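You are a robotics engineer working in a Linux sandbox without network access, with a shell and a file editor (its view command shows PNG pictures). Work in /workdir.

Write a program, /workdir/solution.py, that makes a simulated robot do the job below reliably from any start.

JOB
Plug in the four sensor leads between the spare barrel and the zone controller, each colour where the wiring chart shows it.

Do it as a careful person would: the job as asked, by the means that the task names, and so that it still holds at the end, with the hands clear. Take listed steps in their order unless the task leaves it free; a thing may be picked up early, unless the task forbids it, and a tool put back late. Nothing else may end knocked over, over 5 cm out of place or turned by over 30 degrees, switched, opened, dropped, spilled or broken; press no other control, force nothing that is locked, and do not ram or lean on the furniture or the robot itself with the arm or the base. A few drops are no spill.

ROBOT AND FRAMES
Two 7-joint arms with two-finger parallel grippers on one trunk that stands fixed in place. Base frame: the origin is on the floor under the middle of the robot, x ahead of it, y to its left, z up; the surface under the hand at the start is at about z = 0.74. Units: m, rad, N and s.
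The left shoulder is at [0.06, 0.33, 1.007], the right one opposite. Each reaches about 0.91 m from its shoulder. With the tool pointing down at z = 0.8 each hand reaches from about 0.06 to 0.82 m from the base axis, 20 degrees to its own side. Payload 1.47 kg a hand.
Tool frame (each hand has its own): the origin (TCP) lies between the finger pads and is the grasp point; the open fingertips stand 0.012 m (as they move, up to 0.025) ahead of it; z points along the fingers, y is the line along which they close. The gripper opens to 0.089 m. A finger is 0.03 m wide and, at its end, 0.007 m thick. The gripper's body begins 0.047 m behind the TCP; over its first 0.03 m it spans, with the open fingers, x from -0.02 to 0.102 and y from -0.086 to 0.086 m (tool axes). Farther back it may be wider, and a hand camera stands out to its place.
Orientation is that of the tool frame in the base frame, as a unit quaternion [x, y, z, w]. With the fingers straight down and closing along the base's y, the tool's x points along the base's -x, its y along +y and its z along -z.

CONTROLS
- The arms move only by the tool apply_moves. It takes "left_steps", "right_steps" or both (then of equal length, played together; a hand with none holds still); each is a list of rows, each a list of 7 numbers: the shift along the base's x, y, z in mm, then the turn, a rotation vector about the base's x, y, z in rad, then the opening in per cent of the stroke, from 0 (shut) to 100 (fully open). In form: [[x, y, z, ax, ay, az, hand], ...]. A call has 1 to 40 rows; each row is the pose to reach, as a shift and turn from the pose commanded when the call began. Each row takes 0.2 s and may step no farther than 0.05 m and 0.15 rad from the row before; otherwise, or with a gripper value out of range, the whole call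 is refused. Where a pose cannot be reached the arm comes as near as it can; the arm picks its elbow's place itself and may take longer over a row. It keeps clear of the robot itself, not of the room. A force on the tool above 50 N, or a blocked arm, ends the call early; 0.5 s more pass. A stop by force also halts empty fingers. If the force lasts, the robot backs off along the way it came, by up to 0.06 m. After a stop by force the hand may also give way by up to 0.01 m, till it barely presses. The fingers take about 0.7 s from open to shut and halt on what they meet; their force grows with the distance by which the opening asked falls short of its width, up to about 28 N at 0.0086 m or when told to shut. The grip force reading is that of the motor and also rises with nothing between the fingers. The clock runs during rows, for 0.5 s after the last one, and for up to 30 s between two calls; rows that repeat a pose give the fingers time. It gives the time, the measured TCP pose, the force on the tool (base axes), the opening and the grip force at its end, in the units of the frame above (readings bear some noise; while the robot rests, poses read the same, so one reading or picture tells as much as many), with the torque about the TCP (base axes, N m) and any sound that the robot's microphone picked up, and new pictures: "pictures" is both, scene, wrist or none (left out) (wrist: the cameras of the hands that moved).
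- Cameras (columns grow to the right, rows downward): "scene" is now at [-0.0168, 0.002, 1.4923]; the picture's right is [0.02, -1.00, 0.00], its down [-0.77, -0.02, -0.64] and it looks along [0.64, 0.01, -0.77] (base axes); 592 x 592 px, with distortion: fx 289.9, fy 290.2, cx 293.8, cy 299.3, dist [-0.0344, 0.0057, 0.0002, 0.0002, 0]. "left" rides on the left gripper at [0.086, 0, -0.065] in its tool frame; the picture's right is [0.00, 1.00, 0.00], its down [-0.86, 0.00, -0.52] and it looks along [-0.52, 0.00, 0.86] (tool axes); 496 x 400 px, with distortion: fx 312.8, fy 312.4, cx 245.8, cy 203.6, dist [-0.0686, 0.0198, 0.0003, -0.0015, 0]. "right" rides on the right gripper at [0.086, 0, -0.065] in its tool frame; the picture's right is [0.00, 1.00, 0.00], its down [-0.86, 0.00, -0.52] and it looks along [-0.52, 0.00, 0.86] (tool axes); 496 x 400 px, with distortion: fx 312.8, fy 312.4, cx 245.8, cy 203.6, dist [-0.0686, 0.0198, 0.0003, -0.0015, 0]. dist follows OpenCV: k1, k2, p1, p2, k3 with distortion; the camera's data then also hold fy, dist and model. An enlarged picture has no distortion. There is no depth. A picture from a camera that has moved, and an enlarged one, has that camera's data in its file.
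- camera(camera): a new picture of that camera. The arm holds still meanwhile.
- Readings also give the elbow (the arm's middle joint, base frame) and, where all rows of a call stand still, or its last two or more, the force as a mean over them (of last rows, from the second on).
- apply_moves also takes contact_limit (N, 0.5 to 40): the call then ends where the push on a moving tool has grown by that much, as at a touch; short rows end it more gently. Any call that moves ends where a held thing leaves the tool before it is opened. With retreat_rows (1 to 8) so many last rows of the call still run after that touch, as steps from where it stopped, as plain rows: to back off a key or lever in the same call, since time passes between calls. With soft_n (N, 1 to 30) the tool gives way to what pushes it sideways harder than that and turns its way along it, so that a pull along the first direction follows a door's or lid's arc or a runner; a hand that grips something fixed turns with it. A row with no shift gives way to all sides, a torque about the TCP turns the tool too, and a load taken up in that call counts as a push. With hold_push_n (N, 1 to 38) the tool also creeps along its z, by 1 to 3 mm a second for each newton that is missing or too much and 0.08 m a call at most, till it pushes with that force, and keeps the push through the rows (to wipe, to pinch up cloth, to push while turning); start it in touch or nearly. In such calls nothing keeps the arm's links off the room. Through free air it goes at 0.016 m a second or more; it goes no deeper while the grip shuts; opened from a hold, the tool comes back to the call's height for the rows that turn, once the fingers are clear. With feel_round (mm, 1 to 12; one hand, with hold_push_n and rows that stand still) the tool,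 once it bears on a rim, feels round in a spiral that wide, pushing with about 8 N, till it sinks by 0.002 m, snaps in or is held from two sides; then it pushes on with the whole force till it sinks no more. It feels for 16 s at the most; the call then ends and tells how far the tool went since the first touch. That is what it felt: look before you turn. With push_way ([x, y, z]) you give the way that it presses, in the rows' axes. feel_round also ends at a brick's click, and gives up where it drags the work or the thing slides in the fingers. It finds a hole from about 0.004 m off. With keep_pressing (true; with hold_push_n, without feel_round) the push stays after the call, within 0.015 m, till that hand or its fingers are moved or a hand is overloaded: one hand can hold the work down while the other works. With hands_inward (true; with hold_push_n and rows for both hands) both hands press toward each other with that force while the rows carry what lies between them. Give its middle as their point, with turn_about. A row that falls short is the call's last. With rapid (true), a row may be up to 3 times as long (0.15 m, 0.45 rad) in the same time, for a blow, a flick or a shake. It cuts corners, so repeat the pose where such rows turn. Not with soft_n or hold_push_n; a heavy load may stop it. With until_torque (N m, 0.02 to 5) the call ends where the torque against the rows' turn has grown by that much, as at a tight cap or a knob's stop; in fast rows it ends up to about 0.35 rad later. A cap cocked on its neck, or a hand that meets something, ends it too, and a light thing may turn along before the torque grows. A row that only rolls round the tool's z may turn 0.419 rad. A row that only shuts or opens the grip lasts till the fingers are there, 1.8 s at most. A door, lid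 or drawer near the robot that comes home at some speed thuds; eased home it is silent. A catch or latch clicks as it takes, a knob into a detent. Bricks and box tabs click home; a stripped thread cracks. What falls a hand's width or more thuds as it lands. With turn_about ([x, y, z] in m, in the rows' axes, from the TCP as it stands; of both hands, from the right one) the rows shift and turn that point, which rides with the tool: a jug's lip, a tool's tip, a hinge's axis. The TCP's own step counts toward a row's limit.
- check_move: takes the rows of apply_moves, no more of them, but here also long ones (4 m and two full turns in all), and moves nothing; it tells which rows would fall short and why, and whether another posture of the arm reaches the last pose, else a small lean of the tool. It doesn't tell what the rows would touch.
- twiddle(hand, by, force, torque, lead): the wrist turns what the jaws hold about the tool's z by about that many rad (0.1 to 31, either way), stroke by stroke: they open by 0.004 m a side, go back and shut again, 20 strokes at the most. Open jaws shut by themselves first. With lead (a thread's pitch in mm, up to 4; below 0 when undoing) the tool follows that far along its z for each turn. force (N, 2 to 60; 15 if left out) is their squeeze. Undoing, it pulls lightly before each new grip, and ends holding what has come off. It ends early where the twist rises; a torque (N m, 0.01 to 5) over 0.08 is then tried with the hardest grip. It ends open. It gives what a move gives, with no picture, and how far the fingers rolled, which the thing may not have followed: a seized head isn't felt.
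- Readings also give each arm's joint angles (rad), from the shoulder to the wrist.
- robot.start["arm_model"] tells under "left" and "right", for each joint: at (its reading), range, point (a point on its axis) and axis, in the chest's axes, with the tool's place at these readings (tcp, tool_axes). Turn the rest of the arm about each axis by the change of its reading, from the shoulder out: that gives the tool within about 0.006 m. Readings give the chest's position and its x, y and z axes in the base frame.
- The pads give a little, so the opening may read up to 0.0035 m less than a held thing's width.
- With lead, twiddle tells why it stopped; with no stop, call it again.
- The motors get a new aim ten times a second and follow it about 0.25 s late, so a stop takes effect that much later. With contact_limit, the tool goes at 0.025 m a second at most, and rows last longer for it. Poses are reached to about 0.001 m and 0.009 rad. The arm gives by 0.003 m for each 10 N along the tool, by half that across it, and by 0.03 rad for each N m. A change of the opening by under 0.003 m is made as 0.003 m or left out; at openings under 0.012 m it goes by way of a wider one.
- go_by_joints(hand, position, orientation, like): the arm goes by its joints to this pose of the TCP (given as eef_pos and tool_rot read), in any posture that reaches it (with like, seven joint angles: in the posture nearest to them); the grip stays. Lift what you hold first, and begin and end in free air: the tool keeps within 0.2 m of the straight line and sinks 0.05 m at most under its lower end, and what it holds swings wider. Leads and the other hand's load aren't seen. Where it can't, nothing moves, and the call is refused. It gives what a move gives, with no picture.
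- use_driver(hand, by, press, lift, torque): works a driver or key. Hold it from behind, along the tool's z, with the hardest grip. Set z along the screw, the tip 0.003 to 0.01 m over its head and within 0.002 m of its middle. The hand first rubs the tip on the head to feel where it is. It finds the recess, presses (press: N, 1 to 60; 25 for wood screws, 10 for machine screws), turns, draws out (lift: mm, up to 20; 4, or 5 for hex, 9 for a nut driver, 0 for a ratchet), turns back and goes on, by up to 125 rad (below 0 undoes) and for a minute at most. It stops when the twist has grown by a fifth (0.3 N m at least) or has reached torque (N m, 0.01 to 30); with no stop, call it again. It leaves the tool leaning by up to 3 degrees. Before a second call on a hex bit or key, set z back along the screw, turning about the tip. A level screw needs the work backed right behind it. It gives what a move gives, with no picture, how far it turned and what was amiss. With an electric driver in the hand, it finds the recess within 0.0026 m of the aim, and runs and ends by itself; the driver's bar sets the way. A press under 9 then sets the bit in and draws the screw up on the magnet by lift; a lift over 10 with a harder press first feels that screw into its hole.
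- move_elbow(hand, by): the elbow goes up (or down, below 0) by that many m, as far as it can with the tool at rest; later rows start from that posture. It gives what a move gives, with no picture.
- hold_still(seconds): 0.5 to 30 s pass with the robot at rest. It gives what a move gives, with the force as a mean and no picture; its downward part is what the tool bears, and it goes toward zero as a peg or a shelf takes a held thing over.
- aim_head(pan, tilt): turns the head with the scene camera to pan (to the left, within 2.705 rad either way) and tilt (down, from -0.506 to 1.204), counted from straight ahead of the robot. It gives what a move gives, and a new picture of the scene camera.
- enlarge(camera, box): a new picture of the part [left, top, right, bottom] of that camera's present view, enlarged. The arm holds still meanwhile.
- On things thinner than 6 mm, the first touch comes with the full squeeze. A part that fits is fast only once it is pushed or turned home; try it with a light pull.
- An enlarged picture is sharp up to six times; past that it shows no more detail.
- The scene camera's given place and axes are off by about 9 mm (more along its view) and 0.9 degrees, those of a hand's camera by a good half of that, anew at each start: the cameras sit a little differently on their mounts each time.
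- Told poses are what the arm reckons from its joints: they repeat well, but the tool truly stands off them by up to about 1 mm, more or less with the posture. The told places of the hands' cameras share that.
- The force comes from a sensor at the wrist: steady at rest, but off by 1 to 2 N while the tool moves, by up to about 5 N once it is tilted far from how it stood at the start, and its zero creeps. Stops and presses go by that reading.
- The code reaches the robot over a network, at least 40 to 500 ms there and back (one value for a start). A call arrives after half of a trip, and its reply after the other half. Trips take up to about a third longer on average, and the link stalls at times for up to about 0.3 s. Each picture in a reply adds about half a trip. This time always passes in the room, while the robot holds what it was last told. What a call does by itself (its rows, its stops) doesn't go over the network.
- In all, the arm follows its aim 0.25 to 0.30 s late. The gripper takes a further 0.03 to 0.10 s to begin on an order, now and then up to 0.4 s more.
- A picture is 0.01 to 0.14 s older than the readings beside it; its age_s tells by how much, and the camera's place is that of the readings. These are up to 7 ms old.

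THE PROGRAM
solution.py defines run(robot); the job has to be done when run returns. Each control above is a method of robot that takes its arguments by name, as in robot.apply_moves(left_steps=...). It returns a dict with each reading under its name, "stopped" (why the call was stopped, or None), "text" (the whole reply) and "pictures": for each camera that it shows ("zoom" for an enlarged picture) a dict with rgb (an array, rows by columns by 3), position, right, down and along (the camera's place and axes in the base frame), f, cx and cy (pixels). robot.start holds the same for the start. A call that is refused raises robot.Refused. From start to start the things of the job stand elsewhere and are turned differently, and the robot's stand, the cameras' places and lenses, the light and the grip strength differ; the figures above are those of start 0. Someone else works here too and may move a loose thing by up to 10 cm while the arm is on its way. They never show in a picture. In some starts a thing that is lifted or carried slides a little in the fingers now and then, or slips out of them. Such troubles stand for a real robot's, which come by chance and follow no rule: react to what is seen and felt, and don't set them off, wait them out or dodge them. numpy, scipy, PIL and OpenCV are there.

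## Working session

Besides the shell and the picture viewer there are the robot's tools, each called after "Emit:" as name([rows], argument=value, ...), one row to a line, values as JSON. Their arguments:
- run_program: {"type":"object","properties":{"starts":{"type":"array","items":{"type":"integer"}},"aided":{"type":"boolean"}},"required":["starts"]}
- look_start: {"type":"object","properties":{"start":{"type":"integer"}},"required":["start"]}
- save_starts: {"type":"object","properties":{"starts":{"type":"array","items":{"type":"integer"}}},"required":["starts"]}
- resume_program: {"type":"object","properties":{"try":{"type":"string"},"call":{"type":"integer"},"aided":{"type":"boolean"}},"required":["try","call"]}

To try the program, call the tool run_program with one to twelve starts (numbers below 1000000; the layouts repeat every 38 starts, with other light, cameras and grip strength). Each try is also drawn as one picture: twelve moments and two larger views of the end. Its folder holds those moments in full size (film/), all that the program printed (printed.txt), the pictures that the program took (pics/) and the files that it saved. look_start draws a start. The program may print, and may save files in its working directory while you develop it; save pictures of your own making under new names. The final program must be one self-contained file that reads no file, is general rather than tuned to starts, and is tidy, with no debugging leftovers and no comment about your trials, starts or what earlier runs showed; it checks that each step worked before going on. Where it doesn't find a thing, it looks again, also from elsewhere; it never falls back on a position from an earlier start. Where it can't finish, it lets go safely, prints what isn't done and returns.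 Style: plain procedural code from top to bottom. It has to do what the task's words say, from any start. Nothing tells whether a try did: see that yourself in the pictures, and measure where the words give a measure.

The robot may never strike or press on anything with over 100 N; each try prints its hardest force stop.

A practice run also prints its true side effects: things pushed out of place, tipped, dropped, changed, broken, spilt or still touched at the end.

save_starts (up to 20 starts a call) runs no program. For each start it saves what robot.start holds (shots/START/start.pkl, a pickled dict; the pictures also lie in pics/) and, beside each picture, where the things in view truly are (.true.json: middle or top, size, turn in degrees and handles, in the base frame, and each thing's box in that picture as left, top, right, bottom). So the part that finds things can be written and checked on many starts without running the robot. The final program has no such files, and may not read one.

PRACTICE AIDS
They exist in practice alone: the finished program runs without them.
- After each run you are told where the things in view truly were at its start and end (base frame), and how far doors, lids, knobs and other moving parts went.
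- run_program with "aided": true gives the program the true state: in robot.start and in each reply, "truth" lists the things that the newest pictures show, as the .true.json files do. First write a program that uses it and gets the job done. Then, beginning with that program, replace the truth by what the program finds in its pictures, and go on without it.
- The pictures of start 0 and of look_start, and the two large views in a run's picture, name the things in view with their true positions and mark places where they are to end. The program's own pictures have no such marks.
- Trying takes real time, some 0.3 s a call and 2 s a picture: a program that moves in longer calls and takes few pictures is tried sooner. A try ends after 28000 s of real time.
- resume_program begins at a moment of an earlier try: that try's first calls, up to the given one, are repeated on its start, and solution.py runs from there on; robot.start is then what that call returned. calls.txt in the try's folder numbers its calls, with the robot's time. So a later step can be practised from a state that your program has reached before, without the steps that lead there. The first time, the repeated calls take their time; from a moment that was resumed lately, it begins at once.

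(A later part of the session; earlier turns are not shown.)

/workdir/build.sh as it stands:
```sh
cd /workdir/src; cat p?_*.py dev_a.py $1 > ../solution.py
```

```bash
cd /workdir; cat src/p7_*.py
```

```text
# ---------------------------------------------------------------- deciding what to do next
# Costs are in metres of travel, or what is taken to be as bad. A plan is (cost, action, its arguments).

CABLE_LENGTH = 0.50
NO_PLAN = (np.inf, None, ())
MOST_STEPS = 24


def in_socket(view, colour, hand):
    """Whether a plug stands out from this socket in the head camera's picture."""
    points = patch((-12, -9, -6), (-11, -3, 0, 3, 11)) + [0, 0, SOCKET_Z[FIXTURES[hand]] - PLUG_Z]
    pixels = project(view, place(points, grid(seated_pose(colour, hand), (0, 0.012, 0), (1, 0.001, 1))))
    shades = np.stack([sample(np.log(view["rgb"][..., c] + 10.0), pixels) for c in range(3)], -1).reshape(-1, 3, 5, 3).mean(1)
    return (shades[:, 1:4, None] - shades[:, None, [0, 4]]).max(-1).min((1, 2)).max() > 0.3


def survey(robot):
    """Takes the hands out of the way, maps the bench with the head camera and sees which sockets hold a plug."""
    park(robot)
    face = max(pose[0] for pose in fixtures.values())
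    low, high = (station["edge"] - 0.03, fixtures["controller"][1] - 0.30), (face + 0.05, fixtures["barrel"][1] + 0.33)
    middle = (low[1] + high[1]) / 2
    views = {hand: head_zoom(robot, head["wide"], [[x, y, z] for x, z in ((low[0], PLUG_Z), (high[0], PLUG_Z + 0.03)) for y in ys])
             for hand, ys in (("right", (low[1], middle + 0.01)), ("left", (middle - 0.01, high[1])))}
    return bench_map(views.values(), low, high), {(colour, hand) for colour in COLOURS for hand in SIDE if in_socket(views[hand], colour, hand)}


def loose_ends(colour):
    return [hand for hand in SIDE if (colour, hand) not in plugged]


def loose_plugs(bench, colour):
    """A lead's plugs in the map, without those in their sockets, which show behind their true places."""
    plugs = find_plugs(bench, colour)
    for hand in set(SIDE) - set(loose_ends(colour)):
        plugs = plugs[distance(shifted(seated_pose(colour, hand), 0.035), plugs) > 0.03]
    return plugs


def by_plug(bench, colour, hand):
    """A cost for the cells where the hand would meet this plug in its socket."""
    pose = seated_pose(colour, hand)
    return np.clip(15 * (0.065 - off_line(bench["points"], pose, shifted(pose, -0.05))), 0, 0.4)


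def with_spans(bench):
    """The map with a cost for the cells that plugged leads hang over, and a higher one where the hand would meet their plugs."""
    behind = [np.maximum.accumulate(bench[colour] > 0.4, 0) for colour in COLOURS if not loose_ends(colour)]
    return dict(bench, span=0.1 * blur(np.any([0 * bench["taken"]] + behind, 0), 6.0) + sum(by_plug(bench, *end) for end in plugged))


def once_plugged(bench, colour):
    """The map as it will be when this lead is plugged in."""
    left, right = [seated_pose(colour, hand) for hand in SIDE]
    x, y, _ = np.moveaxis(bench["points"], -1, 0)
    span = (x > left[0] - 0.09 - (CABLE_LENGTH - distance(left, right)) / 2) & (y < left[1] + 0.015) & (y > right[1] - 0.015)
    span = np.maximum(bench["span"], 0.8 * blur(span, 10.0)) + sum(by_plug(bench, colour, hand) for hand in loose_ends(colour))
    return with_taken({**bench, colour: 0 * bench[colour], "span": span})


def grasp_cost(bench, hand, part, poses):
    cost = 4 * np.maximum(hindrance(bench, hand, part, poses, 0.003) - 0.01, 0) + wrist_cost(hand, poses)
    cost = cost + layer_at(bench, bench["span"], patch((0,), (0,)), poses)
    for tried_hand, tried in setbacks:
        cost = cost + 0.05 * (tried_hand == hand) * (distance(tried, poses) < 0.02) * (abs(tried[2] - poses[..., 2]) < 30)
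    return cost


def loop_cost(left, right):
    """A cost if the cable ends in a loop when the hands turn its plugs from these poses toward the sockets."""
    chord = bearing(left, right)
    turning = wrap(chord - left[..., 2] - 180) + wrap(right[..., 2] - chord)
    return 0.6 * (abs(turning + left[..., 2] - right[..., 2] - 180) > 180)


def plan_connecting(bench, colour, plugs):
    """The best way to take each loose plug of a lead with the hand that plugs it in."""
    hands, plans = loose_ends(colour), [NO_PLAN]
    for chosen in itertools.permutations(shifted(plugs, -GRIP_BACK), len(hands)):
        for turns in itertools.product((-720, -360, 0, 360, 720), repeat=len(hands)):
            grasps = {hand: grasp + [0, 0, turn] for hand, grasp, turn in zip(hands, chosen, turns)}
            cost = (sum(3 * grasp_cost(bench, hand, "plug", grasp) for hand, grasp in grasps.items())
                    + loop_cost(*[grasps.get(hand, seated_pose(colour, hand)) for hand in SIDE]))
            for first, *rest in itertools.permutations(hands) if cost < np.inf else ():
                waiting = sum(waiting_spot(first, grasps[first], hand, PARKED[hand], above(grasps[hand], "plug"))[0] for hand in rest)
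                plans.append((cost + waiting + 0.1 * tries[first, colour], connect, (colour, {first: grasps[first], **grasps})))
    return min(plans, key=lambda plan: plan[0])


def room_map(bench, colour):
    """For each cell, how far it is to the nearest thing other than this lead."""
    own = cv2.dilate(np.uint8(bench[colour] > 0.25), disc(7)) > 0
    taken = np.uint8((bench["taken"] > 0) & ~own | bench["other"])
    return cv2.distanceTransform(1 - cv2.morphologyEx(taken, cv2.MORPH_OPEN, disc(3)), cv2.DIST_L2, 3) * CELL


def landing_cost(bench, room, hand, spots):
    """What speaks against a plug coming to lie at each of these poses, for this hand to take."""
    clear = sample(room, cells(bench, place(patch((-150, -110, -70, -35, -10, 15), (0,)), spots)))
    inside = spots[:, 0] - station["edge"]
    return np.where(inside > 0.065, 1.5 * np.maximum(0.11 - inside, 0) + sample(bench["span"], cells(bench, spots))
                    + 6 * np.maximum(0.045 - clear[:, 3:].min(-1), 0) + 1.5 * np.maximum(0.015 - clear[:, :3], 0).sum(-1)
                    + 6 * np.maximum(0.025 - leeway(hand, shifted(spots, -GRIP_BACK)), 0), np.inf)


def plan_release(bench, room, colour, hand, grasp, trail, ends):
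    """The best place to lay down a lead that hangs from a grasp: (cost, top, release).
    Its loose plugs trail at this angle from the hand's yaw, and land at ends, each so far along the trail and left of it."""
    hanging = max(along for along, _ in ends)
    height, face = min(hanging + 0.11, 0.38), fixtures["controller"][0]
    releases = grid(grasp, (0.33, 0.45, 140), (0.015, 0.015, 10)) + [0, 0, trail]
    tops = shifted(releases, hanging + 0.06)
    able = ((releases[:, 0] > station["edge"] + 0.03) & (tops[:, 0] > station["edge"] + 0.09) & (tops[:, 0] < face - 0.06)
            & (releases[:, 1] > fixtures["controller"][1] - 0.18) & (releases[:, 1] < station["end"] + 0.04) & (reach_left(hand, tops, BENCH_Z + height) > 0))
    for anchor in [seated_pose(colour, other) for other in SIDE if (colour, other) in plugged]:
        able &= np.maximum(distance(anchor, releases), np.hypot(distance(anchor, tops), height - 0.05)) < CABLE_LENGTH - hanging
    able[able] = leeway(hand, releases[able] - [0, 0, trail]) > 0.01
    if not able.any():
        return np.inf, None, None
    spots = [shifted(shifted(releases[able], along) + [0, 0, 90], aside) - [0, 0, 90] for along, aside in ends]
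    releases, tops = releases[able] - [0, 0, trail], tops[able] - [0, 0, trail]
    cost = (0.15 * distance(grasp, releases) + abs(releases[:, 2] - grasp[2]) / 1500 + wrist_cost(hand, releases) + wrist_cost(hand, tops)
            + 4 * np.maximum(0.03 - sample(room, cells(bench, releases)), 0)
            + sum(0.15 * (distance(top, tops) < 0.04) for laid, top in landings if laid == colour))
    if len(ends) == 2:
        facing = abs(wrap(spots[0][:, 2:] - fixtures["controller"][2])) < 45
        for taker, pair in zip(SIDE, (spots, spots[::-1])):
            taken = np.where(facing, *pair)
            taken[:, 2:] = np.where(facing, wrap(taken[:, 2:]), taken[:, 2:] % (360 * SIDE[taker]))
            cost += landing_cost(bench, room, taker, taken)
            cost += sum(np.minimum(wrist_cost(taker, taken + [0, 0, off]), 0.1) for off in (-25, 0, 25))
    else:
        taker = loose_ends(colour)[0]
        cost += (2 * landing_cost(bench, room, taker, spots[0])
                 + np.maximum(abs(wrap(spots[0][:, 2] - fixtures["controller"][2] - 40 * SIDE[taker])) - 30, 0) / 300)
    best = cost.argmin()
    return cost[best], np.r_[tops[best, :2], BENCH_Z + height], releases[best]


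def plan_laying(bench, colour, plugs, cable):
    """The best way to lift a lead by its cable and lay it so that its loose plugs can be taken; failing a good grasp, to rake it out.
    A loose lead is lifted by its middle, one with an end plugged in close behind its other plug."""
    anchors = np.array([seated_pose(colour, hand) for hand in SIDE if (colour, hand) in plugged]).reshape(-1, 3)
    if len(cable) < 5:
        return NO_PLAN
    if len(plugs):
        lengths = trace(cable, shifted(plugs, -CORD_BACK))
    elif len(anchors):
        lengths = CABLE_LENGTH - trace(cable, shifted(anchors, -CORD_BACK))
    else:
        lengths = CABLE_LENGTH / 2 - distance(np.median(cable, 0), cable)
    amiss = abs(lengths - (0.03 if len(anchors) else CABLE_LENGTH / 2))
    unsuited = np.where(lengths > 0.02, amiss + 2 * np.maximum(amiss - 0.04, 0), np.inf)
    room, grasps, plans, least = room_map(bench, colour), astride(cable), [NO_PLAN], np.inf
    for hand, flip in itertools.product(SIDE, range(-540, 541, 180)):
        costs = unsuited + grasp_cost(bench, hand, "cable", grasps + [0, 0, flip])
        if costs.min() > 1.5:
            continue
        grasp, length, least = grasps[costs.argmin()] + [0, 0, flip], min(lengths[costs.argmin()], 0.35), min(least, costs.min())
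        near = distance(grasp, cable) < 0.08
        to_plug = np.sign(np.sum(in_frame(cable[near], grasp)[0] * (length - lengths[near])) + 1e-9)
        if len(anchors):
            trail, ends = 90 - 90 * to_plug, [(length + CORD_BACK, 0)]
        else:
            side = np.sign(in_frame(cable[near].mean(0), grasp)[1] + 1e-9)
            longer = side * to_plug * (CABLE_LENGTH / 2 - length)
            trail, ends = 90 * side, [(min(0.24 + way * longer, 0.28), 0.042 * way - 0.45 * longer) for way in (1, -1)]
        cost, top, release = plan_release(bench, room, colour, hand, grasp, trail, ends)
        x, y = 0.6 * grasp[:2] + 0.4 * np.mean(plugs if len(plugs) else cable, 0)[:2]
        x = np.clip(x, station["edge"] + 0.1, fixtures["controller"][0] - 0.12)
        if cost < np.inf and reach_left(hand, np.array([x, y, grasp[2]]), top[2] + 0.03) > 0:
            lift = np.array([x, y, top[2] + 0.03])
            plans.append((0.25 + costs.min() + cost, lay_anew, (colour, hand, grasp, top if len(anchors) else lift, top, release)))
    if least > 0.15:
        plans.append(plan_raking(bench, colour, cable, unsuited, min(least, 0.5)))
    return min(plans, key=lambda plan: plan[0] + 0.2 * tries[plan[1], colour])


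def plan_raking(bench, colour, cable, unsuited, gain):
    """The best place to get a finger behind a cable that runs along the foot of a fixture."""
    plans = [NO_PLAN]
    for hand, fixture in FIXTURES.items():
        pose = fixtures[fixture]
        ahead, left = in_frame(cable, pose)
        able = (ahead > -0.075) & (ahead < -0.035) & (abs(left) < HALF_WIDTH[fixture] + 0.08) & (abs(wrap(2 * (cable[:, 2] - pose[2]))) > 100)
        spots = shifted(cable * [1, 1, 0] + [0, 0, pose[2]], np.minimum(0.018, -0.026 - ahead))[able]
        if len(spots):
            cost = (0.3 * unsuited[able] + 6 * np.maximum(ahead[able] + 0.043, 0) + 8 * sample(bench["span"], cells(bench, spots))
                    + layer_at(bench, bench["taken"], patch((-6, -3, 0), (-6, 0, 6)), spots)
                    + sum(0.1 * (distance(tried, spots) < 0.02) for _, tried in setbacks))
            plans.append((0.85 - 0.5 * gain + cost.min(), rake, (colour, hand, spots[cost.argmin()])))
    return min(plans, key=lambda plan: plan[0])


def plan_for(bench, colour, plugs, cable, buried):
    """The best thing to bring a lead on: plugging it in, laying it anew or raking it out. What has been tried before costs more."""
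    cost, action, arguments = plan_connecting(bench, colour, plugs)
    plans = [(cost + 0.8 * bool(buried) + 0.2 * tries[action, colour], action, arguments)]
    if plans[0][0] > 0.3:
        cost, action, arguments = plan_laying(bench, colour, plugs, cable)
        plans.append((cost + 0.06 * buried + 0.2 * tries[action, colour], action, arguments))
    return min(plans, key=lambda plan: plan[0])


def next_plan(bench, standing):
    """The best thing to do next, counting what it costs the other leads once this one hangs over the bench instead of lying on it."""
    for colour, hand in sorted(standing - plugged):
        if tries[press_again, colour] < 2:
            return 0.0, press_again, (colour, hand)
    bench, colours = with_spans(bench), [colour for colour in COLOURS if loose_ends(colour)]
    plugs = {colour: loose_plugs(bench, colour)[:len(loose_ends(colour))] for colour in colours}
    cables = {colour: find_cable(bench, colour) for colour in colours}
    on_top = {(upper, lower): crossings(bench, upper, lower) for upper, lower in itertools.permutations(colours, 2)}

    def plan_with(bench, colour, gone):
        buried = sum(on_top[upper, colour] for upper in colours if upper not in (colour, gone))
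        return plan_for(bench, colour, plugs[colour], cables[colour], buried)

    plans = [NO_PLAN]
    for colour in colours:
        cost, action, arguments = plan_with(bench, colour, None)
        if cost < np.inf:
            later = once_plugged(bench, colour)
            cost += sum(min(plan_with(later, other, colour)[0], 2.5) for other in colours if other != colour)
            plans.append((cost + 0.4 * len(loose_ends(colour)), action, arguments))
    return min(plans, key=lambda plan: plan[0])


def free_hands(robot):
    """Lays down whatever the hands still hold, and parks them."""
    for hand in SIDE:
        take_readings(hand)
        for part in WIDTHS:
            if holds(hand, part):
                lay_down(robot, hand, part, arms[hand]["taken_at"])
    park(robot)


def run(robot):
    latest.update(robot.start)
    head["error"] = np.zeros(6)
    for hand in SIDE:
        arms[hand] = {"pose": np.zeros(5), "grip": 100, "error": np.zeros(6)}
        take_readings(hand)
    if not find_station(robot):
        print("Not done: the barrel, the controller or the wiring chart wasn't found; no lead is plugged in.")
        return
    for step in range(MOST_STEPS + 1):
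        bench, standing = survey(robot)
        for colour, hand in plugged - standing:
            if len(loose_plugs(bench, colour)) > len(loose_ends(colour)):
                plugged.remove((colour, hand))
        _, action, arguments = next_plan(bench, standing)
        if action is None or step == MOST_STEPS:
            break
        tries[action, arguments[0]] += 1
        try:
            action(robot, *arguments)
        except robot.Refused:
            free_hands(robot)
    for colour, (hand, fixture) in itertools.product(COLOURS, FIXTURES.items()):
        if (colour, hand) not in plugged & standing:
            print(f"Not done: the {colour} lead isn't plugged into socket {SOCKETS[fixture][station['wiring'][colour][fixture]]} of the {fixture}.")
```

```bash
cd /workdir; ./build.sh; python -c "import ast;ast.parse(open('solution.py').read())"
```

```text
(no output)
```

Emit:
run_program(starts=[39,40,41,42,44,46,47,48,50,51,52,53])

```text
start 39: the program ran to its end; ended at 691 s after 315 calls; force stops 0; side effects: none; picture: runs/030_start39/film.png
truly, at the start (base frame, m): red sensor lead middle [0.293, 0.146, 0.736]; red sensor plug middle [0.32, -0.001, 0.746], turned -159.0 degrees; red sensor plug middle [0.361, 0.014, 0.746], turned -159.0 degrees; yellow sensor lead middle [0.367, -0.303, 0.743]; yellow sensor plug middle [0.342, -0.157, 0.746], turned 178.0 degrees; yellow sensor plug middle [0.386, -0.155, 0.746], turned 177.0 degrees; green sensor lead middle [0.422, 0.209, 0.743]; green sensor plug middle [0.454, 0.063, 0.746], turned -171.0 degrees; green sensor plug middle [0.495, 0.079, 0.746], turned 42.0 degrees; white sensor lead middle [0.577, -0.332, 0.743]; white sensor plug middle [0.553, -0.198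, 0.746], turned -166.0 degrees; white sensor plug middle [0.594, -0.181, 0.746], turned 29.0 degrees
truly, at the end (base frame, m): red sensor lead middle [0.529, 0.041, 0.763]; red sensor plug middle [0.598, 0.242, 0.802], turned -90.0 degrees; red sensor plug middle [0.598, -0.167, 0.778], turned -91.0 degrees; yellow sensor lead middle [0.493, 0.037, 0.764]; yellow sensor plug middle [0.598, -0.11, 0.778], turned -88.0 degrees; yellow sensor plug middle [0.598, 0.177, 0.802], turned -84.0 degrees; green sensor lead middle [0.532, -0.086, 0.763]; green sensor plug middle [0.598, 0.11, 0.802], turned -93.0 degrees; green sensor plug middle [0.598, -0.283, 0.778], turned 89.0 degrees; white sensor lead middle [0.487, -0.066, 0.762]; white sensor plug middle [0.598, -0.226, 0.778], turned 80.0 degrees; white sensor plug middle [0.598, 0.044, 0.802], turned 91.0 degrees; red scrap tray middle [0.425, -0.481, 0.755], turned -90.0 degrees; brass die middle [0.46, -0.666, 0.848], turned -90.0 degrees; knurled die nut middle [0.46, -0.666, 0.811], turned -90.0 degrees; red tape gun middle [0.489, 0.612, 0.769], turned 5.0 degrees
8 gC rC yC wL wC 689.8

start 40: the program ran to its end; ended at 655 s after 264 calls; force stops 0; side effects: sensor lead white a on the floor; sensor lead white b on the floor; picture: runs/030_start40/film.png
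truly, at the start (base frame, m): red sensor lead middle [0.465, 0.255, 0.744]; red sensor plug middle [0.381, 0.132, 0.746], turned 156.0 degrees; red sensor plug middle [0.421, 0.112, 0.746], turned 148.0 degrees; yellow sensor lead middle [0.413, -0.303, 0.743]; yellow sensor plug middle [0.375, -0.158, 0.746], turned -177.0 degrees; yellow sensor plug middle [0.419, -0.154, 0.746], turned -178.0 degrees; green sensor lead middle [0.463, 0.161, 0.743]; green sensor plug middle [0.439, 0.011, 0.746], turned 166.0 degrees; green sensor plug middle [0.483, 0.016, 0.746], turned 3.0 degrees; white sensor lead middle [0.513, -0.319, 0.743]; white sensor plug middle [0.492, -0.198, 0.746], turned -153.0 degrees; white sensor plug middle [0.528, -0.173, 0.746], turned 49.0 degrees; red scrap tray middle [0.425, -0.482, 0.755], turned -90.0 degrees
truly, at the end (base frame, m): red sensor lead middle [0.525, 0.038, 0.763]; red sensor plug middle [0.598, 0.242, 0.802], turned -91.0 degrees; red sensor plug middle [0.598, -0.168, 0.778], turned -94.0 degrees; yellow sensor lead middle [0.491, 0.034, 0.762]; yellow sensor plug middle [0.598, -0.11, 0.778], turned 88.0 degrees; yellow sensor plug middle [0.598, 0.176, 0.802], turned 88.0 degrees; green sensor lead middle [0.519, -0.086, 0.762]; green sensor plug middle [0.598, 0.11, 0.802], turned -104.0 degrees; green sensor plug middle [0.598, -0.284, 0.778], turned 92.0 degrees; white sensor lead middle [0.191, -0.231, 0.004]; white sensor plug middle [0.079, -0.227, 0.007], turned 174.0 degrees; white sensor plug middle [0.09, -0.34, 0.007], turned -9.0 degrees; red scrap tray middle [0.425, -0.482, 0.755], turned -90.0 degrees; brass die middle [0.46, -0.667, 0.848], turned -90.0 degrees; knurled die nut middle [0.46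, -0.667, 0.811], turned -90.0 degrees; red tape gun middle [0.489, 0.612, 0.769], turned 5.0 degrees
Not done: the white lead isn't plugged into socket 4 of the barrel.
Not done: the white lead isn't plugged into socket C of the controller.
6 gL gC rC yC wL 654.1

start 41: the program ran to its end; ended at 911 s after 381 calls; force stops 0; side effects: none; picture: runs/030_start41/film.png
truly, at the start (base frame, m): red sensor lead middle [0.355, 0.337, 0.743]; red sensor plug middle [0.382, 0.19, 0.746], turned 140.0 degrees; red sensor plug middle [0.423, 0.204, 0.746], turned -164.0 degrees; yellow sensor lead middle [0.306, -0.208, 0.741]; yellow sensor plug middle [0.367, -0.072, 0.746], turned -32.0 degrees; yellow sensor plug middle [0.404, -0.095, 0.746], turned -32.0 degrees; green sensor lead middle [0.57, 0.304, 0.743]; green sensor plug middle [0.511, 0.167, 0.746], turned 153.0 degrees; green sensor plug middle [0.553, 0.156, 0.746], turned 7.0 degrees; white sensor lead middle [0.532, -0.186, 0.743]; white sensor plug middle [0.498, -0.041, 0.746], turned 174.0 degrees; white sensor plug middle [0.542, -0.038, 0.746], turned 21.0 degrees; red scrap tray middle [0.425, -0.382, 0.755], turned -90.0 degrees
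truly, at the end (base frame, m): red sensor lead middle [0.519, 0.139, 0.773]; red sensor plug middle [0.598, 0.342, 0.802], turned -90.0 degrees; red sensor plug middle [0.598, -0.068, 0.778], turned 91.0 degrees; yellow sensor lead middle [0.489, 0.136, 0.766]; yellow sensor plug middle [0.598, -0.01, 0.778], turned -90.0 degrees; yellow sensor plug middle [0.598, 0.276, 0.802], turned -89.0 degrees; green sensor lead middle [0.527, 0.019, 0.758]; green sensor plug middle [0.598, 0.21, 0.802], turned -96.0 degrees; green sensor plug middle [0.598, -0.183, 0.778], turned 87.0 degrees; white sensor lead middle [0.479, 0.009, 0.768]; white sensor plug middle [0.598, -0.126, 0.778], turned -84.0 degrees; white sensor plug middle [0.598, 0.144, 0.802], turned 89.0 degrees; brass die middle [0.46, -0.567, 0.848], turned -90.0 degrees; knurled die nut middle [0.46, -0.567, 0.811], turned -90.0 degrees; red scrap tray middle [0.425, -0.382, 0.755], turned -90.0 degrees; die head leaflet middle [0.649, -0.607, 0.873], turned -90.0 degrees
8 gR gL gC rC (look) (take) rL rC yC wL wC 910.2

start 42: the program ran to its end; ended at 741 s after 326 calls; force stops 0; side effects: none; picture: runs/030_start42/film.png
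truly, at the start (base frame, m): red sensor lead middle [0.507, 0.225, 0.744]; red sensor plug middle [0.424, 0.099, 0.746], turned -21.0 degrees; red sensor plug middle [0.465, 0.083, 0.747], turned -171.0 degrees; yellow sensor lead middle [0.456, -0.248, 0.743]; yellow sensor plug middle [0.386, -0.116, 0.746], turned -164.0 degrees; yellow sensor plug middle [0.428, -0.101, 0.746], turned -165.0 degrees; green sensor lead middle [0.5, 0.216, 0.744]; green sensor plug middle [0.566, 0.082, 0.746], turned -146.0 degrees; green sensor plug middle [0.602, 0.107, 0.746], turned -146.0 degrees; white sensor lead middle [0.573, -0.213, 0.743]; white sensor plug middle [0.525, -0.072, 0.746], turned 180.0 degrees; white sensor plug middle [0.568, -0.064, 0.746], turned 27.0 degrees
truly, at the end (base frame, m): red sensor lead middle [0.583, 0.085, 0.777]; red sensor plug middle [0.648, 0.292, 0.802], turned 57.0 degrees; red sensor plug middle [0.648, -0.117, 0.778], turned 89.0 degrees; yellow sensor lead middle [0.534, 0.08, 0.77]; yellow sensor plug middle [0.648, -0.059, 0.778], turned -89.0 degrees; yellow sensor plug middle [0.648, 0.226, 0.802], turned -86.0 degrees; green sensor lead middle [0.57, -0.035, 0.761]; green sensor plug middle [0.648, 0.16, 0.802], turned -95.0 degrees; green sensor plug middle [0.648, -0.233, 0.778], turned 90.0 degrees; white sensor lead middle [0.526, -0.048, 0.77]; white sensor plug middle [0.648, -0.175, 0.778], turned -90.0 degrees; white sensor plug middle [0.648, 0.095, 0.802], turned 83.0 degrees; brass die middle [0.51, -0.616, 0.848], turned -90.0 degrees; red scrap tray middle [0.475, -0.431, 0.755], turned -90.0 degrees; knurled die nut middle [0.51, -0.616, 0.811], turned -90.0 degrees; red tape gun middle [0.539, 0.662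, 0.769], turned 5.0 degrees
8 gL gC rC yC wL wC 740.5

start 44: the program ran to its end; ended at 836 s after 376 calls; force stops 0; side effects: none; picture: runs/030_start44/film.png
truly, at the start (base frame, m): red sensor lead middle [0.398, 0.398, 0.743]; red sensor plug middle [0.344, 0.259, 0.746], turned 19.0 degrees; red sensor plug middle [0.372, 0.253, 0.746], turned 168.0 degrees; yellow sensor lead middle [0.351, -0.173, 0.743]; yellow sensor plug middle [0.336, -0.032, 0.746], turned -178.0 degrees; yellow sensor plug middle [0.38, -0.028, 0.746], turned -178.0 degrees; green sensor lead middle [0.464, 0.298, 0.743]; green sensor plug middle [0.481, 0.151, 0.746], turned 28.0 degrees; green sensor plug middle [0.524, 0.16, 0.746], turned 67.0 degrees; white sensor lead middle [0.337, -0.03, 0.743]; white sensor plug middle [0.399, 0.106, 0.746], turned 122.0 degrees; white sensor plug middle [0.436, 0.082, 0.746], turned 1.0 degrees; red scrap tray middle [0.375, -0.332, 0.755], turned -90.0 degrees
truly, at the end (base frame, m): red sensor lead middle [0.477, 0.188, 0.763]; red sensor plug middle [0.548, 0.392, 0.802], turned -94.0 degrees; red sensor plug middle [0.548, -0.017, 0.778], turned 92.0 degrees; yellow sensor lead middle [0.451, 0.189, 0.761]; yellow sensor plug middle [0.548, 0.04, 0.778], turned 83.0 degrees; yellow sensor plug middle [0.548, 0.326, 0.802], turned 90.0 degrees; green sensor lead middle [0.476, 0.065, 0.763]; green sensor plug middle [0.548, 0.26, 0.802], turned -93.0 degrees; green sensor plug middle [0.548, -0.134, 0.778], turned 92.0 degrees; white sensor lead middle [0.43, 0.056, 0.769]; white sensor plug middle [0.548, -0.076, 0.778], turned -89.0 degrees; white sensor plug middle [0.548, 0.194, 0.802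], turned 86.0 degrees; brass die middle [0.41, -0.517, 0.848], turned -90.0 degrees; knurled die nut middle [0.41, -0.517, 0.811], turned -90.0 degrees; red scrap tray middle [0.375, -0.332, 0.755], turned -90.0 degrees; die head leaflet middle [0.599, -0.557, 0.873], turned -90.0 degrees
8 gL gC rL rC yC (low) (take) yC wL wC 835.8

start 46: the program ran to its end; ended at 935 s after 365 calls; force stops 0; side effects: none; picture: runs/030_start46/film.png
truly, at the start (base frame, m): red sensor lead middle [0.318, 0.309, 0.744]; red sensor plug middle [0.32, 0.159, 0.746], turned -171.0 degrees; red sensor plug middle [0.364, 0.168, 0.746], turned -165.0 degrees; yellow sensor lead middle [0.347, -0.171, 0.744]; yellow sensor plug middle [0.286, -0.032, 0.746], turned 16.0 degrees; yellow sensor plug middle [0.329, -0.026, 0.746], turned 16.0 degrees; green sensor lead middle [0.39, 0.301, 0.743]; green sensor plug middle [0.455, 0.166, 0.746], turned 37.0 degrees; green sensor plug middle [0.491, 0.191, 0.746], turned 115.0 degrees; white sensor lead middle [0.416, -0.111, 0.744]; white sensor plug middle [0.42, 0.037, 0.746], turned 172.0 degrees; white sensor plug middle [0.464, 0.031, 0.746], turned 167.0 degrees; red scrap tray middle [0.375, -0.382, 0.755], turned -90.0 degrees
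truly, at the end (base frame, m): red sensor lead middle [0.478, 0.14, 0.761]; red sensor plug middle [0.548, 0.342, 0.802], turned -90.0 degrees; red sensor plug middle [0.548, -0.067, 0.778], turned -93.0 degrees; yellow sensor lead middle [0.434, 0.135, 0.774]; yellow sensor plug middle [0.548, 0.276, 0.802], turned -96.0 degrees; yellow sensor plug middle [0.548, -0.01, 0.778], turned 96.0 degrees; green sensor lead middle [0.461, 0.015, 0.766]; green sensor plug middle [0.548, 0.21, 0.802], turned -96.0 degrees; green sensor plug middle [0.548, -0.184, 0.778], turned 94.0 degrees; white sensor lead middle [0.454, 0.004, 0.762]; white sensor plug middle [0.548, -0.126, 0.778], turned -87.0 degrees; white sensor plug middle [0.548, 0.144, 0.802], turned 88.0 degrees; brass die middle [0.41, -0.567, 0.848], turned -90.0 degrees; knurled die nut middle [0.41, -0.567, 0.811], turned -90.0 degrees; red scrap tray middle [0.375, -0.382, 0.755], turned -90.0 degrees; die head leaflet middle [0.599, -0.607, 0.873], turned -90.0 degrees
8 wL wC rC x gL gC yL yC 933.8

start 47: the program ran to its end; ended at 1109 s after 428 calls; force stops 0; side effects: none; picture: runs/030_start47/film.png
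truly, at the start (base frame, m): red sensor lead middle [0.369, 0.202, 0.743]; red sensor plug middle [0.364, 0.052, 0.746], turned 128.0 degrees; red sensor plug middle [0.408, 0.057, 0.746], turned -176.0 degrees; yellow sensor lead middle [0.371, -0.179, 0.743]; yellow sensor plug middle [0.341, -0.034, 0.746], turned 180.0 degrees; yellow sensor plug middle [0.385, -0.031, 0.746], turned 179.0 degrees; green sensor lead middle [0.512, 0.255, 0.743]; green sensor plug middle [0.518, 0.106, 0.746], turned 179.0 degrees; green sensor plug middle [0.562, 0.114, 0.746], turned 32.0 degrees; white sensor lead middle [0.561, -0.132, 0.743]; white sensor plug middle [0.572, 0.013, 0.746], turned 158.0 degrees; white sensor plug middle [0.594, 0.014, 0.746], turned 62.0 degrees
truly, at the end (base frame, m): red sensor lead middle [0.529, 0.09, 0.763]; red sensor plug middle [0.598, 0.292, 0.802], turned -90.0 degrees; red sensor plug middle [0.598, -0.117, 0.778], turned 114.0 degrees; yellow sensor lead middle [0.51, 0.076, 0.76]; yellow sensor plug middle [0.598, -0.06, 0.778], turned -89.0 degrees; yellow sensor plug middle [0.598, 0.226, 0.802], turned 70.0 degrees; green sensor lead middle [0.502, -0.033, 0.773]; green sensor plug middle [0.598, 0.16, 0.802], turned -90.0 degrees; green sensor plug middle [0.598, -0.234, 0.778], turned 93.0 degrees; white sensor lead middle [0.489, -0.067, 0.77]; white sensor plug middle [0.598, -0.176, 0.778], turned -89.0 degrees; white sensor plug middle [0.598, 0.094, 0.802], turned 88.0 degrees; brass die middle [0.46, -0.617, 0.848], turned -90.0 degrees; knurled die nut middle [0.46, -0.617, 0.811], turned -90.0 degrees; red scrap tray middle [0.425, -0.432, 0.755], turned -90.0 degrees; red tape gun middle [0.489, 0.662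, 0.769], turned 5.0 degrees
8 rC yC wL wC (look) (take) wC (look) (take) wL wC (look) (take) wL wC gL gC 1107.5

start 48: the program ran to its end; ended at 655 s after 317 calls; force stops 0; side effects: none; picture: runs/030_start48/film.png
truly, at the start (base frame, m): red sensor lead middle [0.349, 0.196, 0.74]; red sensor plug middle [0.368, 0.048, 0.746], turned -163.0 degrees; red sensor plug middle [0.41, 0.061, 0.746], turned -163.0 degrees; yellow sensor lead middle [0.409, -0.195, 0.743]; yellow sensor plug middle [0.391, -0.047, 0.746], turned 175.0 degrees; yellow sensor plug middle [0.435, -0.048, 0.746], turned 174.0 degrees; green sensor lead middle [0.588, 0.221, 0.743]; green sensor plug middle [0.491, 0.107, 0.746], turned 136.0 degrees; green sensor plug middle [0.529, 0.084, 0.746], turned -10.0 degrees; white sensor lead middle [0.614, -0.262, 0.743]; white sensor plug middle [0.567, -0.128, 0.746], turned -164.0 degrees; white sensor plug middle [0.607, -0.11, 0.746], turned 34.0 degrees; red scrap tray middle [0.475, -0.432, 0.755], turned -90.0 degrees
truly, at the end (base frame, m): red sensor lead middle [0.572, 0.091, 0.77]; red sensor plug middle [0.648, 0.292, 0.802], turned -90.0 degrees; red sensor plug middle [0.648, -0.118, 0.778], turned -90.0 degrees; yellow sensor lead middle [0.552, 0.088, 0.759]; yellow sensor plug middle [0.648, -0.06, 0.778], turned -89.0 degrees; yellow sensor plug middle [0.648, 0.226, 0.802], turned 51.0 degrees; green sensor lead middle [0.577, -0.036, 0.765]; green sensor plug middle [0.648, 0.16, 0.802], turned 126.0 degrees; green sensor plug middle [0.648, -0.233, 0.778], turned 88.0 degrees; white sensor lead middle [0.535, -0.031, 0.762]; white sensor plug middle [0.648, -0.176, 0.778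], turned 83.0 degrees; white sensor plug middle [0.648, 0.094, 0.802], turned 88.0 degrees; brass die middle [0.51, -0.617, 0.848], turned -90.0 degrees; red scrap tray middle [0.475, -0.432, 0.755], turned -90.0 degrees; knurled die nut middle [0.51, -0.617, 0.811], turned -90.0 degrees; red tape gun middle [0.539, 0.662, 0.769], turned 5.0 degrees
8 gC yC wL (take) rC wL wC 654.9

start 50: the program ran to its end; ended at 631 s after 288 calls; force stops 0; side effects: none; picture: runs/030_start50/film.png
truly, at the start (base frame, m): red sensor lead middle [0.261, 0.211, 0.743]; red sensor plug middle [0.214, 0.069, 0.746], turned 112.0 degrees; red sensor plug middle [0.257, 0.061, 0.746], turned 167.0 degrees; yellow sensor lead middle [0.324, -0.194, 0.743]; yellow sensor plug middle [0.231, -0.077, 0.746], turned -153.0 degrees; yellow sensor plug middle [0.269, -0.055, 0.746], turned -154.0 degrees; green sensor lead middle [0.353, 0.227, 0.743]; green sensor plug middle [0.363, 0.078, 0.746], turned 160.0 degrees; green sensor plug middle [0.406, 0.087, 0.746], turned 66.0 degrees; white sensor lead middle [0.437, -0.254, 0.743]; white sensor plug middle [0.446, -0.105, 0.746], turned 146.0 degrees; white sensor plug middle [0.489, -0.114, 0.746], turned 20.0 degrees
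truly, at the end (base frame, m): red sensor lead middle [0.431, 0.09, 0.763]; red sensor plug middle [0.498, 0.292, 0.802], turned -90.0 degrees; red sensor plug middle [0.498, -0.117, 0.778], turned -97.0 degrees; yellow sensor lead middle [0.385, 0.072, 0.769]; yellow sensor plug middle [0.498, -0.06, 0.777], turned -87.0 degrees; yellow sensor plug middle [0.498, 0.226, 0.802], turned 25.0 degrees; green sensor lead middle [0.43, -0.034, 0.763]; green sensor plug middle [0.498, 0.16, 0.802], turned -95.0 degrees; green sensor plug middle [0.498, -0.233, 0.778], turned 91.0 degrees; white sensor lead middle [0.382, -0.042, 0.761]; white sensor plug middle [0.498, -0.176, 0.778], turned -90.0 degrees; white sensor plug middle [0.498, 0.094, 0.802], turned 85.0 degrees; brass die middle [0.36, -0.617, 0.848], turned -90.0 degrees; knurled die nut middle [0.36, -0.617, 0.811], turned -90.0 degrees; red scrap tray middle [0.325, -0.432, 0.755], turned -90.0 degrees; red tape gun middle [0.389, 0.662, 0.769], turned 5.0 degrees
8 gC rC wL wC yC 630.5

start 51: the program ran to its end; ended at 847 s after 328 calls; force stops 0; side effects: none; picture: runs/030_start51/film.png
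truly, at the start (base frame, m): red sensor lead middle [0.263, 0.194, 0.742]; red sensor plug middle [0.284, 0.046, 0.746], turned -164.0 degrees; red sensor plug middle [0.327, 0.059, 0.746], turned -164.0 degrees; yellow sensor lead middle [0.29, -0.202, 0.743]; yellow sensor plug middle [0.324, -0.057, 0.746], turned 155.0 degrees; yellow sensor plug middle [0.365, -0.073, 0.746], turned 154.0 degrees; green sensor lead middle [0.418, 0.19, 0.743]; green sensor plug middle [0.397, 0.043, 0.746], turned 168.0 degrees; green sensor plug middle [0.441, 0.043, 0.746], turned 22.0 degrees; white sensor lead middle [0.431, -0.282, 0.743]; white sensor plug middle [0.444, -0.134, 0.746], turned 156.0 degrees; white sensor plug middle [0.487, -0.144, 0.746], turned 3.0 degrees; red scrap tray middle [0.375, -0.482, 0.755], turned -90.0 degrees
truly, at the end (base frame, m): red sensor lead middle [0.477, 0.04, 0.762]; red sensor plug middle [0.548, 0.242, 0.802], turned -92.0 degrees; red sensor plug middle [0.548, -0.167, 0.778], turned -93.0 degrees; yellow sensor lead middle [0.434, 0.03, 0.768]; yellow sensor plug middle [0.548, -0.11, 0.778], turned -89.0 degrees; yellow sensor plug middle [0.548, 0.176, 0.802], turned 55.0 degrees; green sensor lead middle [0.472, -0.086, 0.763]; green sensor plug middle [0.548, 0.11, 0.802], turned -95.0 degrees; green sensor plug middle [0.548, -0.283, 0.778], turned 91.0 degrees; white sensor lead middle [0.433, -0.087, 0.769]; white sensor plug middle [0.548, -0.226, 0.778], turned -89.0 degrees; white sensor plug middle [0.548, 0.044, 0.802], turned 90.0 degrees; red scrap tray middle [0.375, -0.482, 0.755], turned -90.0 degrees; brass die middle [0.41, -0.667, 0.848], turned -90.0 degrees; knurled die nut middle [0.41, -0.667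, 0.811], turned -90.0 degrees; red tape gun middle [0.439, 0.612, 0.769], turned 5.0 degrees
Not done: the green lead isn't plugged into socket 3 of the barrel.
8 gC rC x yC wL wL wC 845.3

start 52: the program ran to its end; ended at 844 s after 331 calls; force stops 0; side effects: none; picture: runs/030_start52/film.png
truly, at the start (base frame, m): red sensor lead middle [0.36, 0.262, 0.743]; red sensor plug middle [0.294, 0.128, 0.746], turned 103.0 degrees; red sensor plug middle [0.335, 0.114, 0.746], turned 159.0 degrees; yellow sensor lead middle [0.311, -0.136, 0.743]; yellow sensor plug middle [0.326, 0.012, 0.746], turned 162.0 degrees; yellow sensor plug middle [0.369, 0.002, 0.746], turned 161.0 degrees; green sensor lead middle [0.529, 0.315, 0.743]; green sensor plug middle [0.471, 0.178, 0.746], turned -9.0 degrees; green sensor plug middle [0.513, 0.165, 0.746], turned 35.0 degrees; white sensor lead middle [0.432, -0.105, 0.743]; white sensor plug middle [0.474, 0.038, 0.746], turned 144.0 degrees; white sensor plug middle [0.513, 0.019, 0.746], turned -9.0 degrees; red scrap tray middle [0.375, -0.382, 0.755], turned -90.0 degrees
truly, at the end (base frame, m): red sensor lead middle [0.478, 0.138, 0.761]; red sensor plug middle [0.548, 0.342, 0.802], turned -91.0 degrees; red sensor plug middle [0.548, -0.067, 0.778], turned -98.0 degrees; yellow sensor lead middle [0.435, 0.132, 0.767]; yellow sensor plug middle [0.548, -0.01, 0.778], turned -89.0 degrees; yellow sensor plug middle [0.548, 0.276, 0.802], turned 71.0 degrees; green sensor lead middle [0.494, 0.017, 0.767]; green sensor plug middle [0.548, 0.21, 0.802], turned -90.0 degrees; green sensor plug middle [0.548, -0.183, 0.778], turned 99.0 degrees; white sensor lead middle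 [0.428, 0.004, 0.771]; white sensor plug middle [0.548, -0.126, 0.778], turned -90.0 degrees; white sensor plug middle [0.548, 0.144, 0.802], turned 85.0 degrees; brass die middle [0.41, -0.567, 0.848], turned -90.0 degrees; knurled die nut middle [0.41, -0.567, 0.811], turned -90.0 degrees; red scrap tray middle [0.375, -0.382, 0.755], turned -90.0 degrees; die head leaflet middle [0.599, -0.607, 0.873], turned -90.0 degrees
8 gR rC gL gC yC wL wC 841.9

start 53: the program ran to its end; ended at 825 s after 353 calls; force stops 0; side effects: none; picture: runs/030_start53/film.png
truly, at the start (base frame, m): red sensor lead middle [0.367, 0.229, 0.743]; red sensor plug middle [0.302, 0.094, 0.746], turned 104.0 degrees; red sensor plug middle [0.344, 0.081, 0.746], turned 159.0 degrees; yellow sensor lead middle [0.418, -0.276, 0.743]; yellow sensor plug middle [0.327, -0.157, 0.746], turned -155.0 degrees; yellow sensor plug middle [0.366, -0.136, 0.746], turned -156.0 degrees; green sensor lead middle [0.478, 0.236, 0.743]; green sensor plug middle [0.467, 0.087, 0.746], turned 172.0 degrees; green sensor plug middle [0.511, 0.09, 0.746], turned 26.0 degrees; white sensor lead middle [0.473, -0.045, 0.744]; white sensor plug middle [0.517, -0.009, 0.746], turned 30.0 degrees; white sensor plug middle [0.557, 0.013, 0.746], turned -157.0 degrees
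truly, at the end (base frame, m): red sensor lead middle [0.478, 0.089, 0.763]; red sensor plug middle [0.548, 0.292, 0.802], turned -90.0 degrees; red sensor plug middle [0.548, -0.117, 0.778], turned -115.0 degrees; yellow sensor lead middle [0.454, 0.053, 0.767]; yellow sensor plug middle [0.548, -0.06, 0.778], turned -82.0 degrees; yellow sensor plug middle [0.548, 0.226, 0.802], turned 89.0 degrees; green sensor lead middle [0.475, -0.032, 0.759]; green sensor plug middle [0.548, 0.16, 0.802], turned -92.0 degrees; green sensor plug middle [0.548, -0.233, 0.778], turned 92.0 degrees; white sensor lead middle [0.472, 0.023, 0.776]; white sensor plug middle [0.548, 0.094, 0.802], turned -89.0 degrees; white sensor plug middle [0.548, -0.176, 0.778], turned 90.0 degrees; brass die middle [0.41, -0.617, 0.848], turned -90.0 degrees; knurled die nut middle [0.41, -0.617, 0.811], turned -90.0 degrees; red scrap tray middle [0.375, -0.432, 0.755], turned -90.0 degrees; red tape gun middle [0.439, 0.662, 0.769], turned 5.0 degrees
8 rC gL gC x yC wL wL wC 824.7
```

```bash
cd /workdir; grep -nE "call|FAILED|press.*False|hold9|out of reach" runs/030_start40/log.txt | cut -c1-220; tail -25 runs/030_start40/log.txt | cut -c1-260
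```

```text
1:0 call 18 gL 1.74 left (0.467 0.276 -23) (0.424 -0.128 1) (0.542 0.156 -23)
6:1 call 40 gC 1.40 left(0.407 -0.047 258) right(0.498 -0.067 -126) (0.317 -0.002 258)
16:2 call 112 rC 1.31 right(0.436 0.123 -143) left(0.387 0.150 231) (0.511 0.063 -143)
26:3 call 175 yC 1.23 right(0.368 -0.171 -266) left(0.413 -0.167 95) (0.278 -0.231 -266)
35:4 call 240 wL 1.17 right (0.451 -0.400 -252) (0.430 -0.082 1) (0.316 -0.370 -202)
40:5 call 264 END []
    119 r  [0.4342, 0.12, 0.7675] -142 -6 -0 o 0.0127 
    129 l cont3 [0.3845, 0.1422, 0.7666] -140 -6 0 o 0.0228  STOP row 10
    130 l  [0.3844, 0.1422, 0.7666] -140 -6 0 o 0.0127 
    136 r  [0.5578, -0.1689, 0.7994] 0 -6 -0 o 0.0127 
    137 r cont3 [0.5708, -0.1675, 0.7989] 0 -6 -0 o 0.0127  STOP row 13
  press 137 r True 2/2 4/4 6/3 7/5 7/8 8/10 9/13 11/12 13/12* 13/16 13/19 13/1 | yz 1.4,0.0 0.9,0.3 1.3,-0.1
    152 l  [0.5581, 0.2416, 0.8218] 0 -6 0 o 0.0127 
  press 153 l True 5/-1 6/3 6/5 7/8 9/5 10/9 10/12 11/14 12/17 12/20 16/16* 16/17 16/20 16/0 | yz -0.0,-0.3 -0.0,-0.1 0.2,-0.2
    173 by joints right []
3 call 175 yC 1.23 right(0.368 -0.171 -266) left(0.413 -0.167 95) (0.278 -0.231 -266)
    183 r  [0.3747, -0.1715, 0.7672] 91 -6 0 o 0.0127 
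    193 l  [0.4171, -0.1664, 0.7673] 86 -6 0 o 0.0127 
    200 r  [0.5571, -0.1103, 0.7986] -0 -6 -0 o 0.0127 
  press 201 r True 4/3 5/5 5/8 8/6 8/9 9/12 9/14 10/18 10/20 13/17 15/18* 15/20 15/25 15/1 | yz 1.0,-0.3 1.5,-0.5 1.2,-0.4
    218 l  [0.558, 0.1758, 0.8227] 0 -6 -0 o 0.0127 
  press 219 l True 3/3 5/4 7/3 8/5 9/9 9/11 10/13 12/10* 14/12 14/15 14/-3 | yz 0.1,0.3 0.3,0.2 0.5,-0.2
    236 by joints left []
    238 by joints right []
4 call 240 wL 1.17 right (0.451 -0.400 -252) (0.430 -0.082 1) (0.316 -0.370 -202)
    250 r  [0.4632, -0.3935, 0.7652] 102 0 1 o 0.0031 
    254 r  [0.3611, -0.255, 0.982] 159 -0 0 o 0.0031 
    255 r  [0.315, -0.3705, 0.8055] 159 -0 0 o 0.0031 
    260 r  [0.3084, -0.4112, 0.9397] 159 -0 0 o 0.0221  heard: thud, thud
5 call 264 END []
{'barrel': array([0.61 , 0.143, 0.25 ]), 'controller': array([ 0.609 , -0.1975,  0.25  ])} {'edge': np.float64(0.2770000000000001), 'end': np.float64(0.33100000000000007), 'wiring': {'red': {'barrel': 0, 'controller': 1}, 'yellow': {'barrel': 1, 'controller': 
```

View /workdir/runs/030_start40/maps.png

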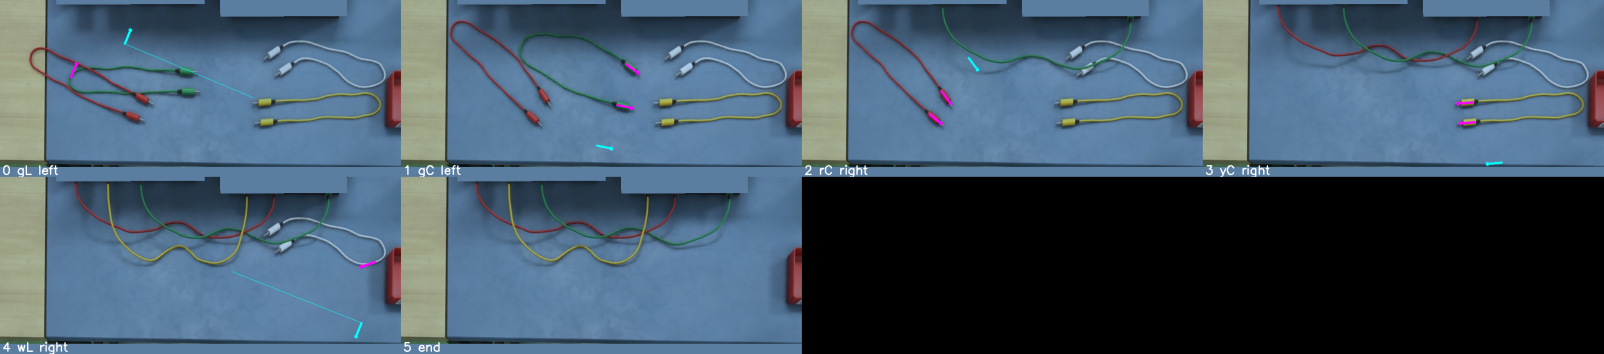

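```bash
cd /workdir; ls runs/030_start40 runs/030_start40/film; ls runs/030_start40/pics | tail -8; tail -22 runs/030_start40/calls.txt | cut -c1-200; cat tmp/replay.py | head -40
```

```text
runs/030_start40:
calls.txt
film
film.png
log.txt
maps.png
pics
press.pkl
printed.txt
solution.py
state0.pkl
state1.pkl
state2.pkl
state3.pkl
state4.pkl
state5.pkl

runs/030_start40/film:
00_0s.png
01_26s.png
02_60s.png
03_102s.png
04_132s.png
05_170s.png
06_221s.png
07_277s.png
08_348s.png
09_434s.png
10_547s.png
11_655s.png
284_right.json
284_right.png
286_right.json
286_right.png
305_zoom.json
305_zoom.png
306_zoom.json
306_zoom.png
243 587.9 s apply_moves
244 588.2 s camera
245 590.1 s apply_moves
246 590.5 s camera
247 591.8 s apply_moves
248 595.5 s apply_moves
249 598.5 s apply_moves
250 599.8 s apply_moves
251 604.2 s apply_moves
252 616.7 s apply_moves
253 627.3 s apply_moves
254 632.0 s apply_moves
255 636.6 s apply_moves
256 638.4 s apply_moves
257 641.4 s apply_moves
258 642.7 s apply_moves
259 644.8 s apply_moves
260 646.5 s apply_moves
261 650.4 s apply_moves
262 654.1 s apply_moves
263 654.4 s enlarge
264 655.1 s enlarge
from data import *
import time,sys,re
for f in sorted(glob.glob('/workdir/src/p?_*.py')): exec(open(f).read())
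CC=dict(zip(COLOURS,((255,0,0),(255,255,0),(0,255,0),(255,255,255))))
def replay(run,k):
    """map k of a run; sets the state too"""
    d=f'/workdir/runs/{run}/'; S=pickle.load(open(d+f'state{k}.pkl','rb')); fixtures.update(S['fixtures']); station.update(S['station'])
    plugged.clear(); plugged.update(S['plugged']); setbacks[:]=S['setbacks']; landings[:]=S['landings']; tries.clear(); tries.update({(globals().get(a,a),c):n for (a,c),n in S['tries'].items()})
    z=sorted(glob.glob(d+'pics/*_zoom.png'),key=lambda f:int(os.path.basename(f).split('_')[0]))[1:]
    face=max(p[0] for p in fixtures.values())
    return bench_map([corrected(load(f),S['head']) for f in z[2*k:2*k+2]],(station['edge']-.03,fixtures['controller'][1]-.3),(face+.05,fixtures['barrel'][1]+.33))
def pic(b): return np.ascontiguousarray(np.clip(np.exp(b['tint'])*[90,125,160],0,255).astype(np.uint8))
```

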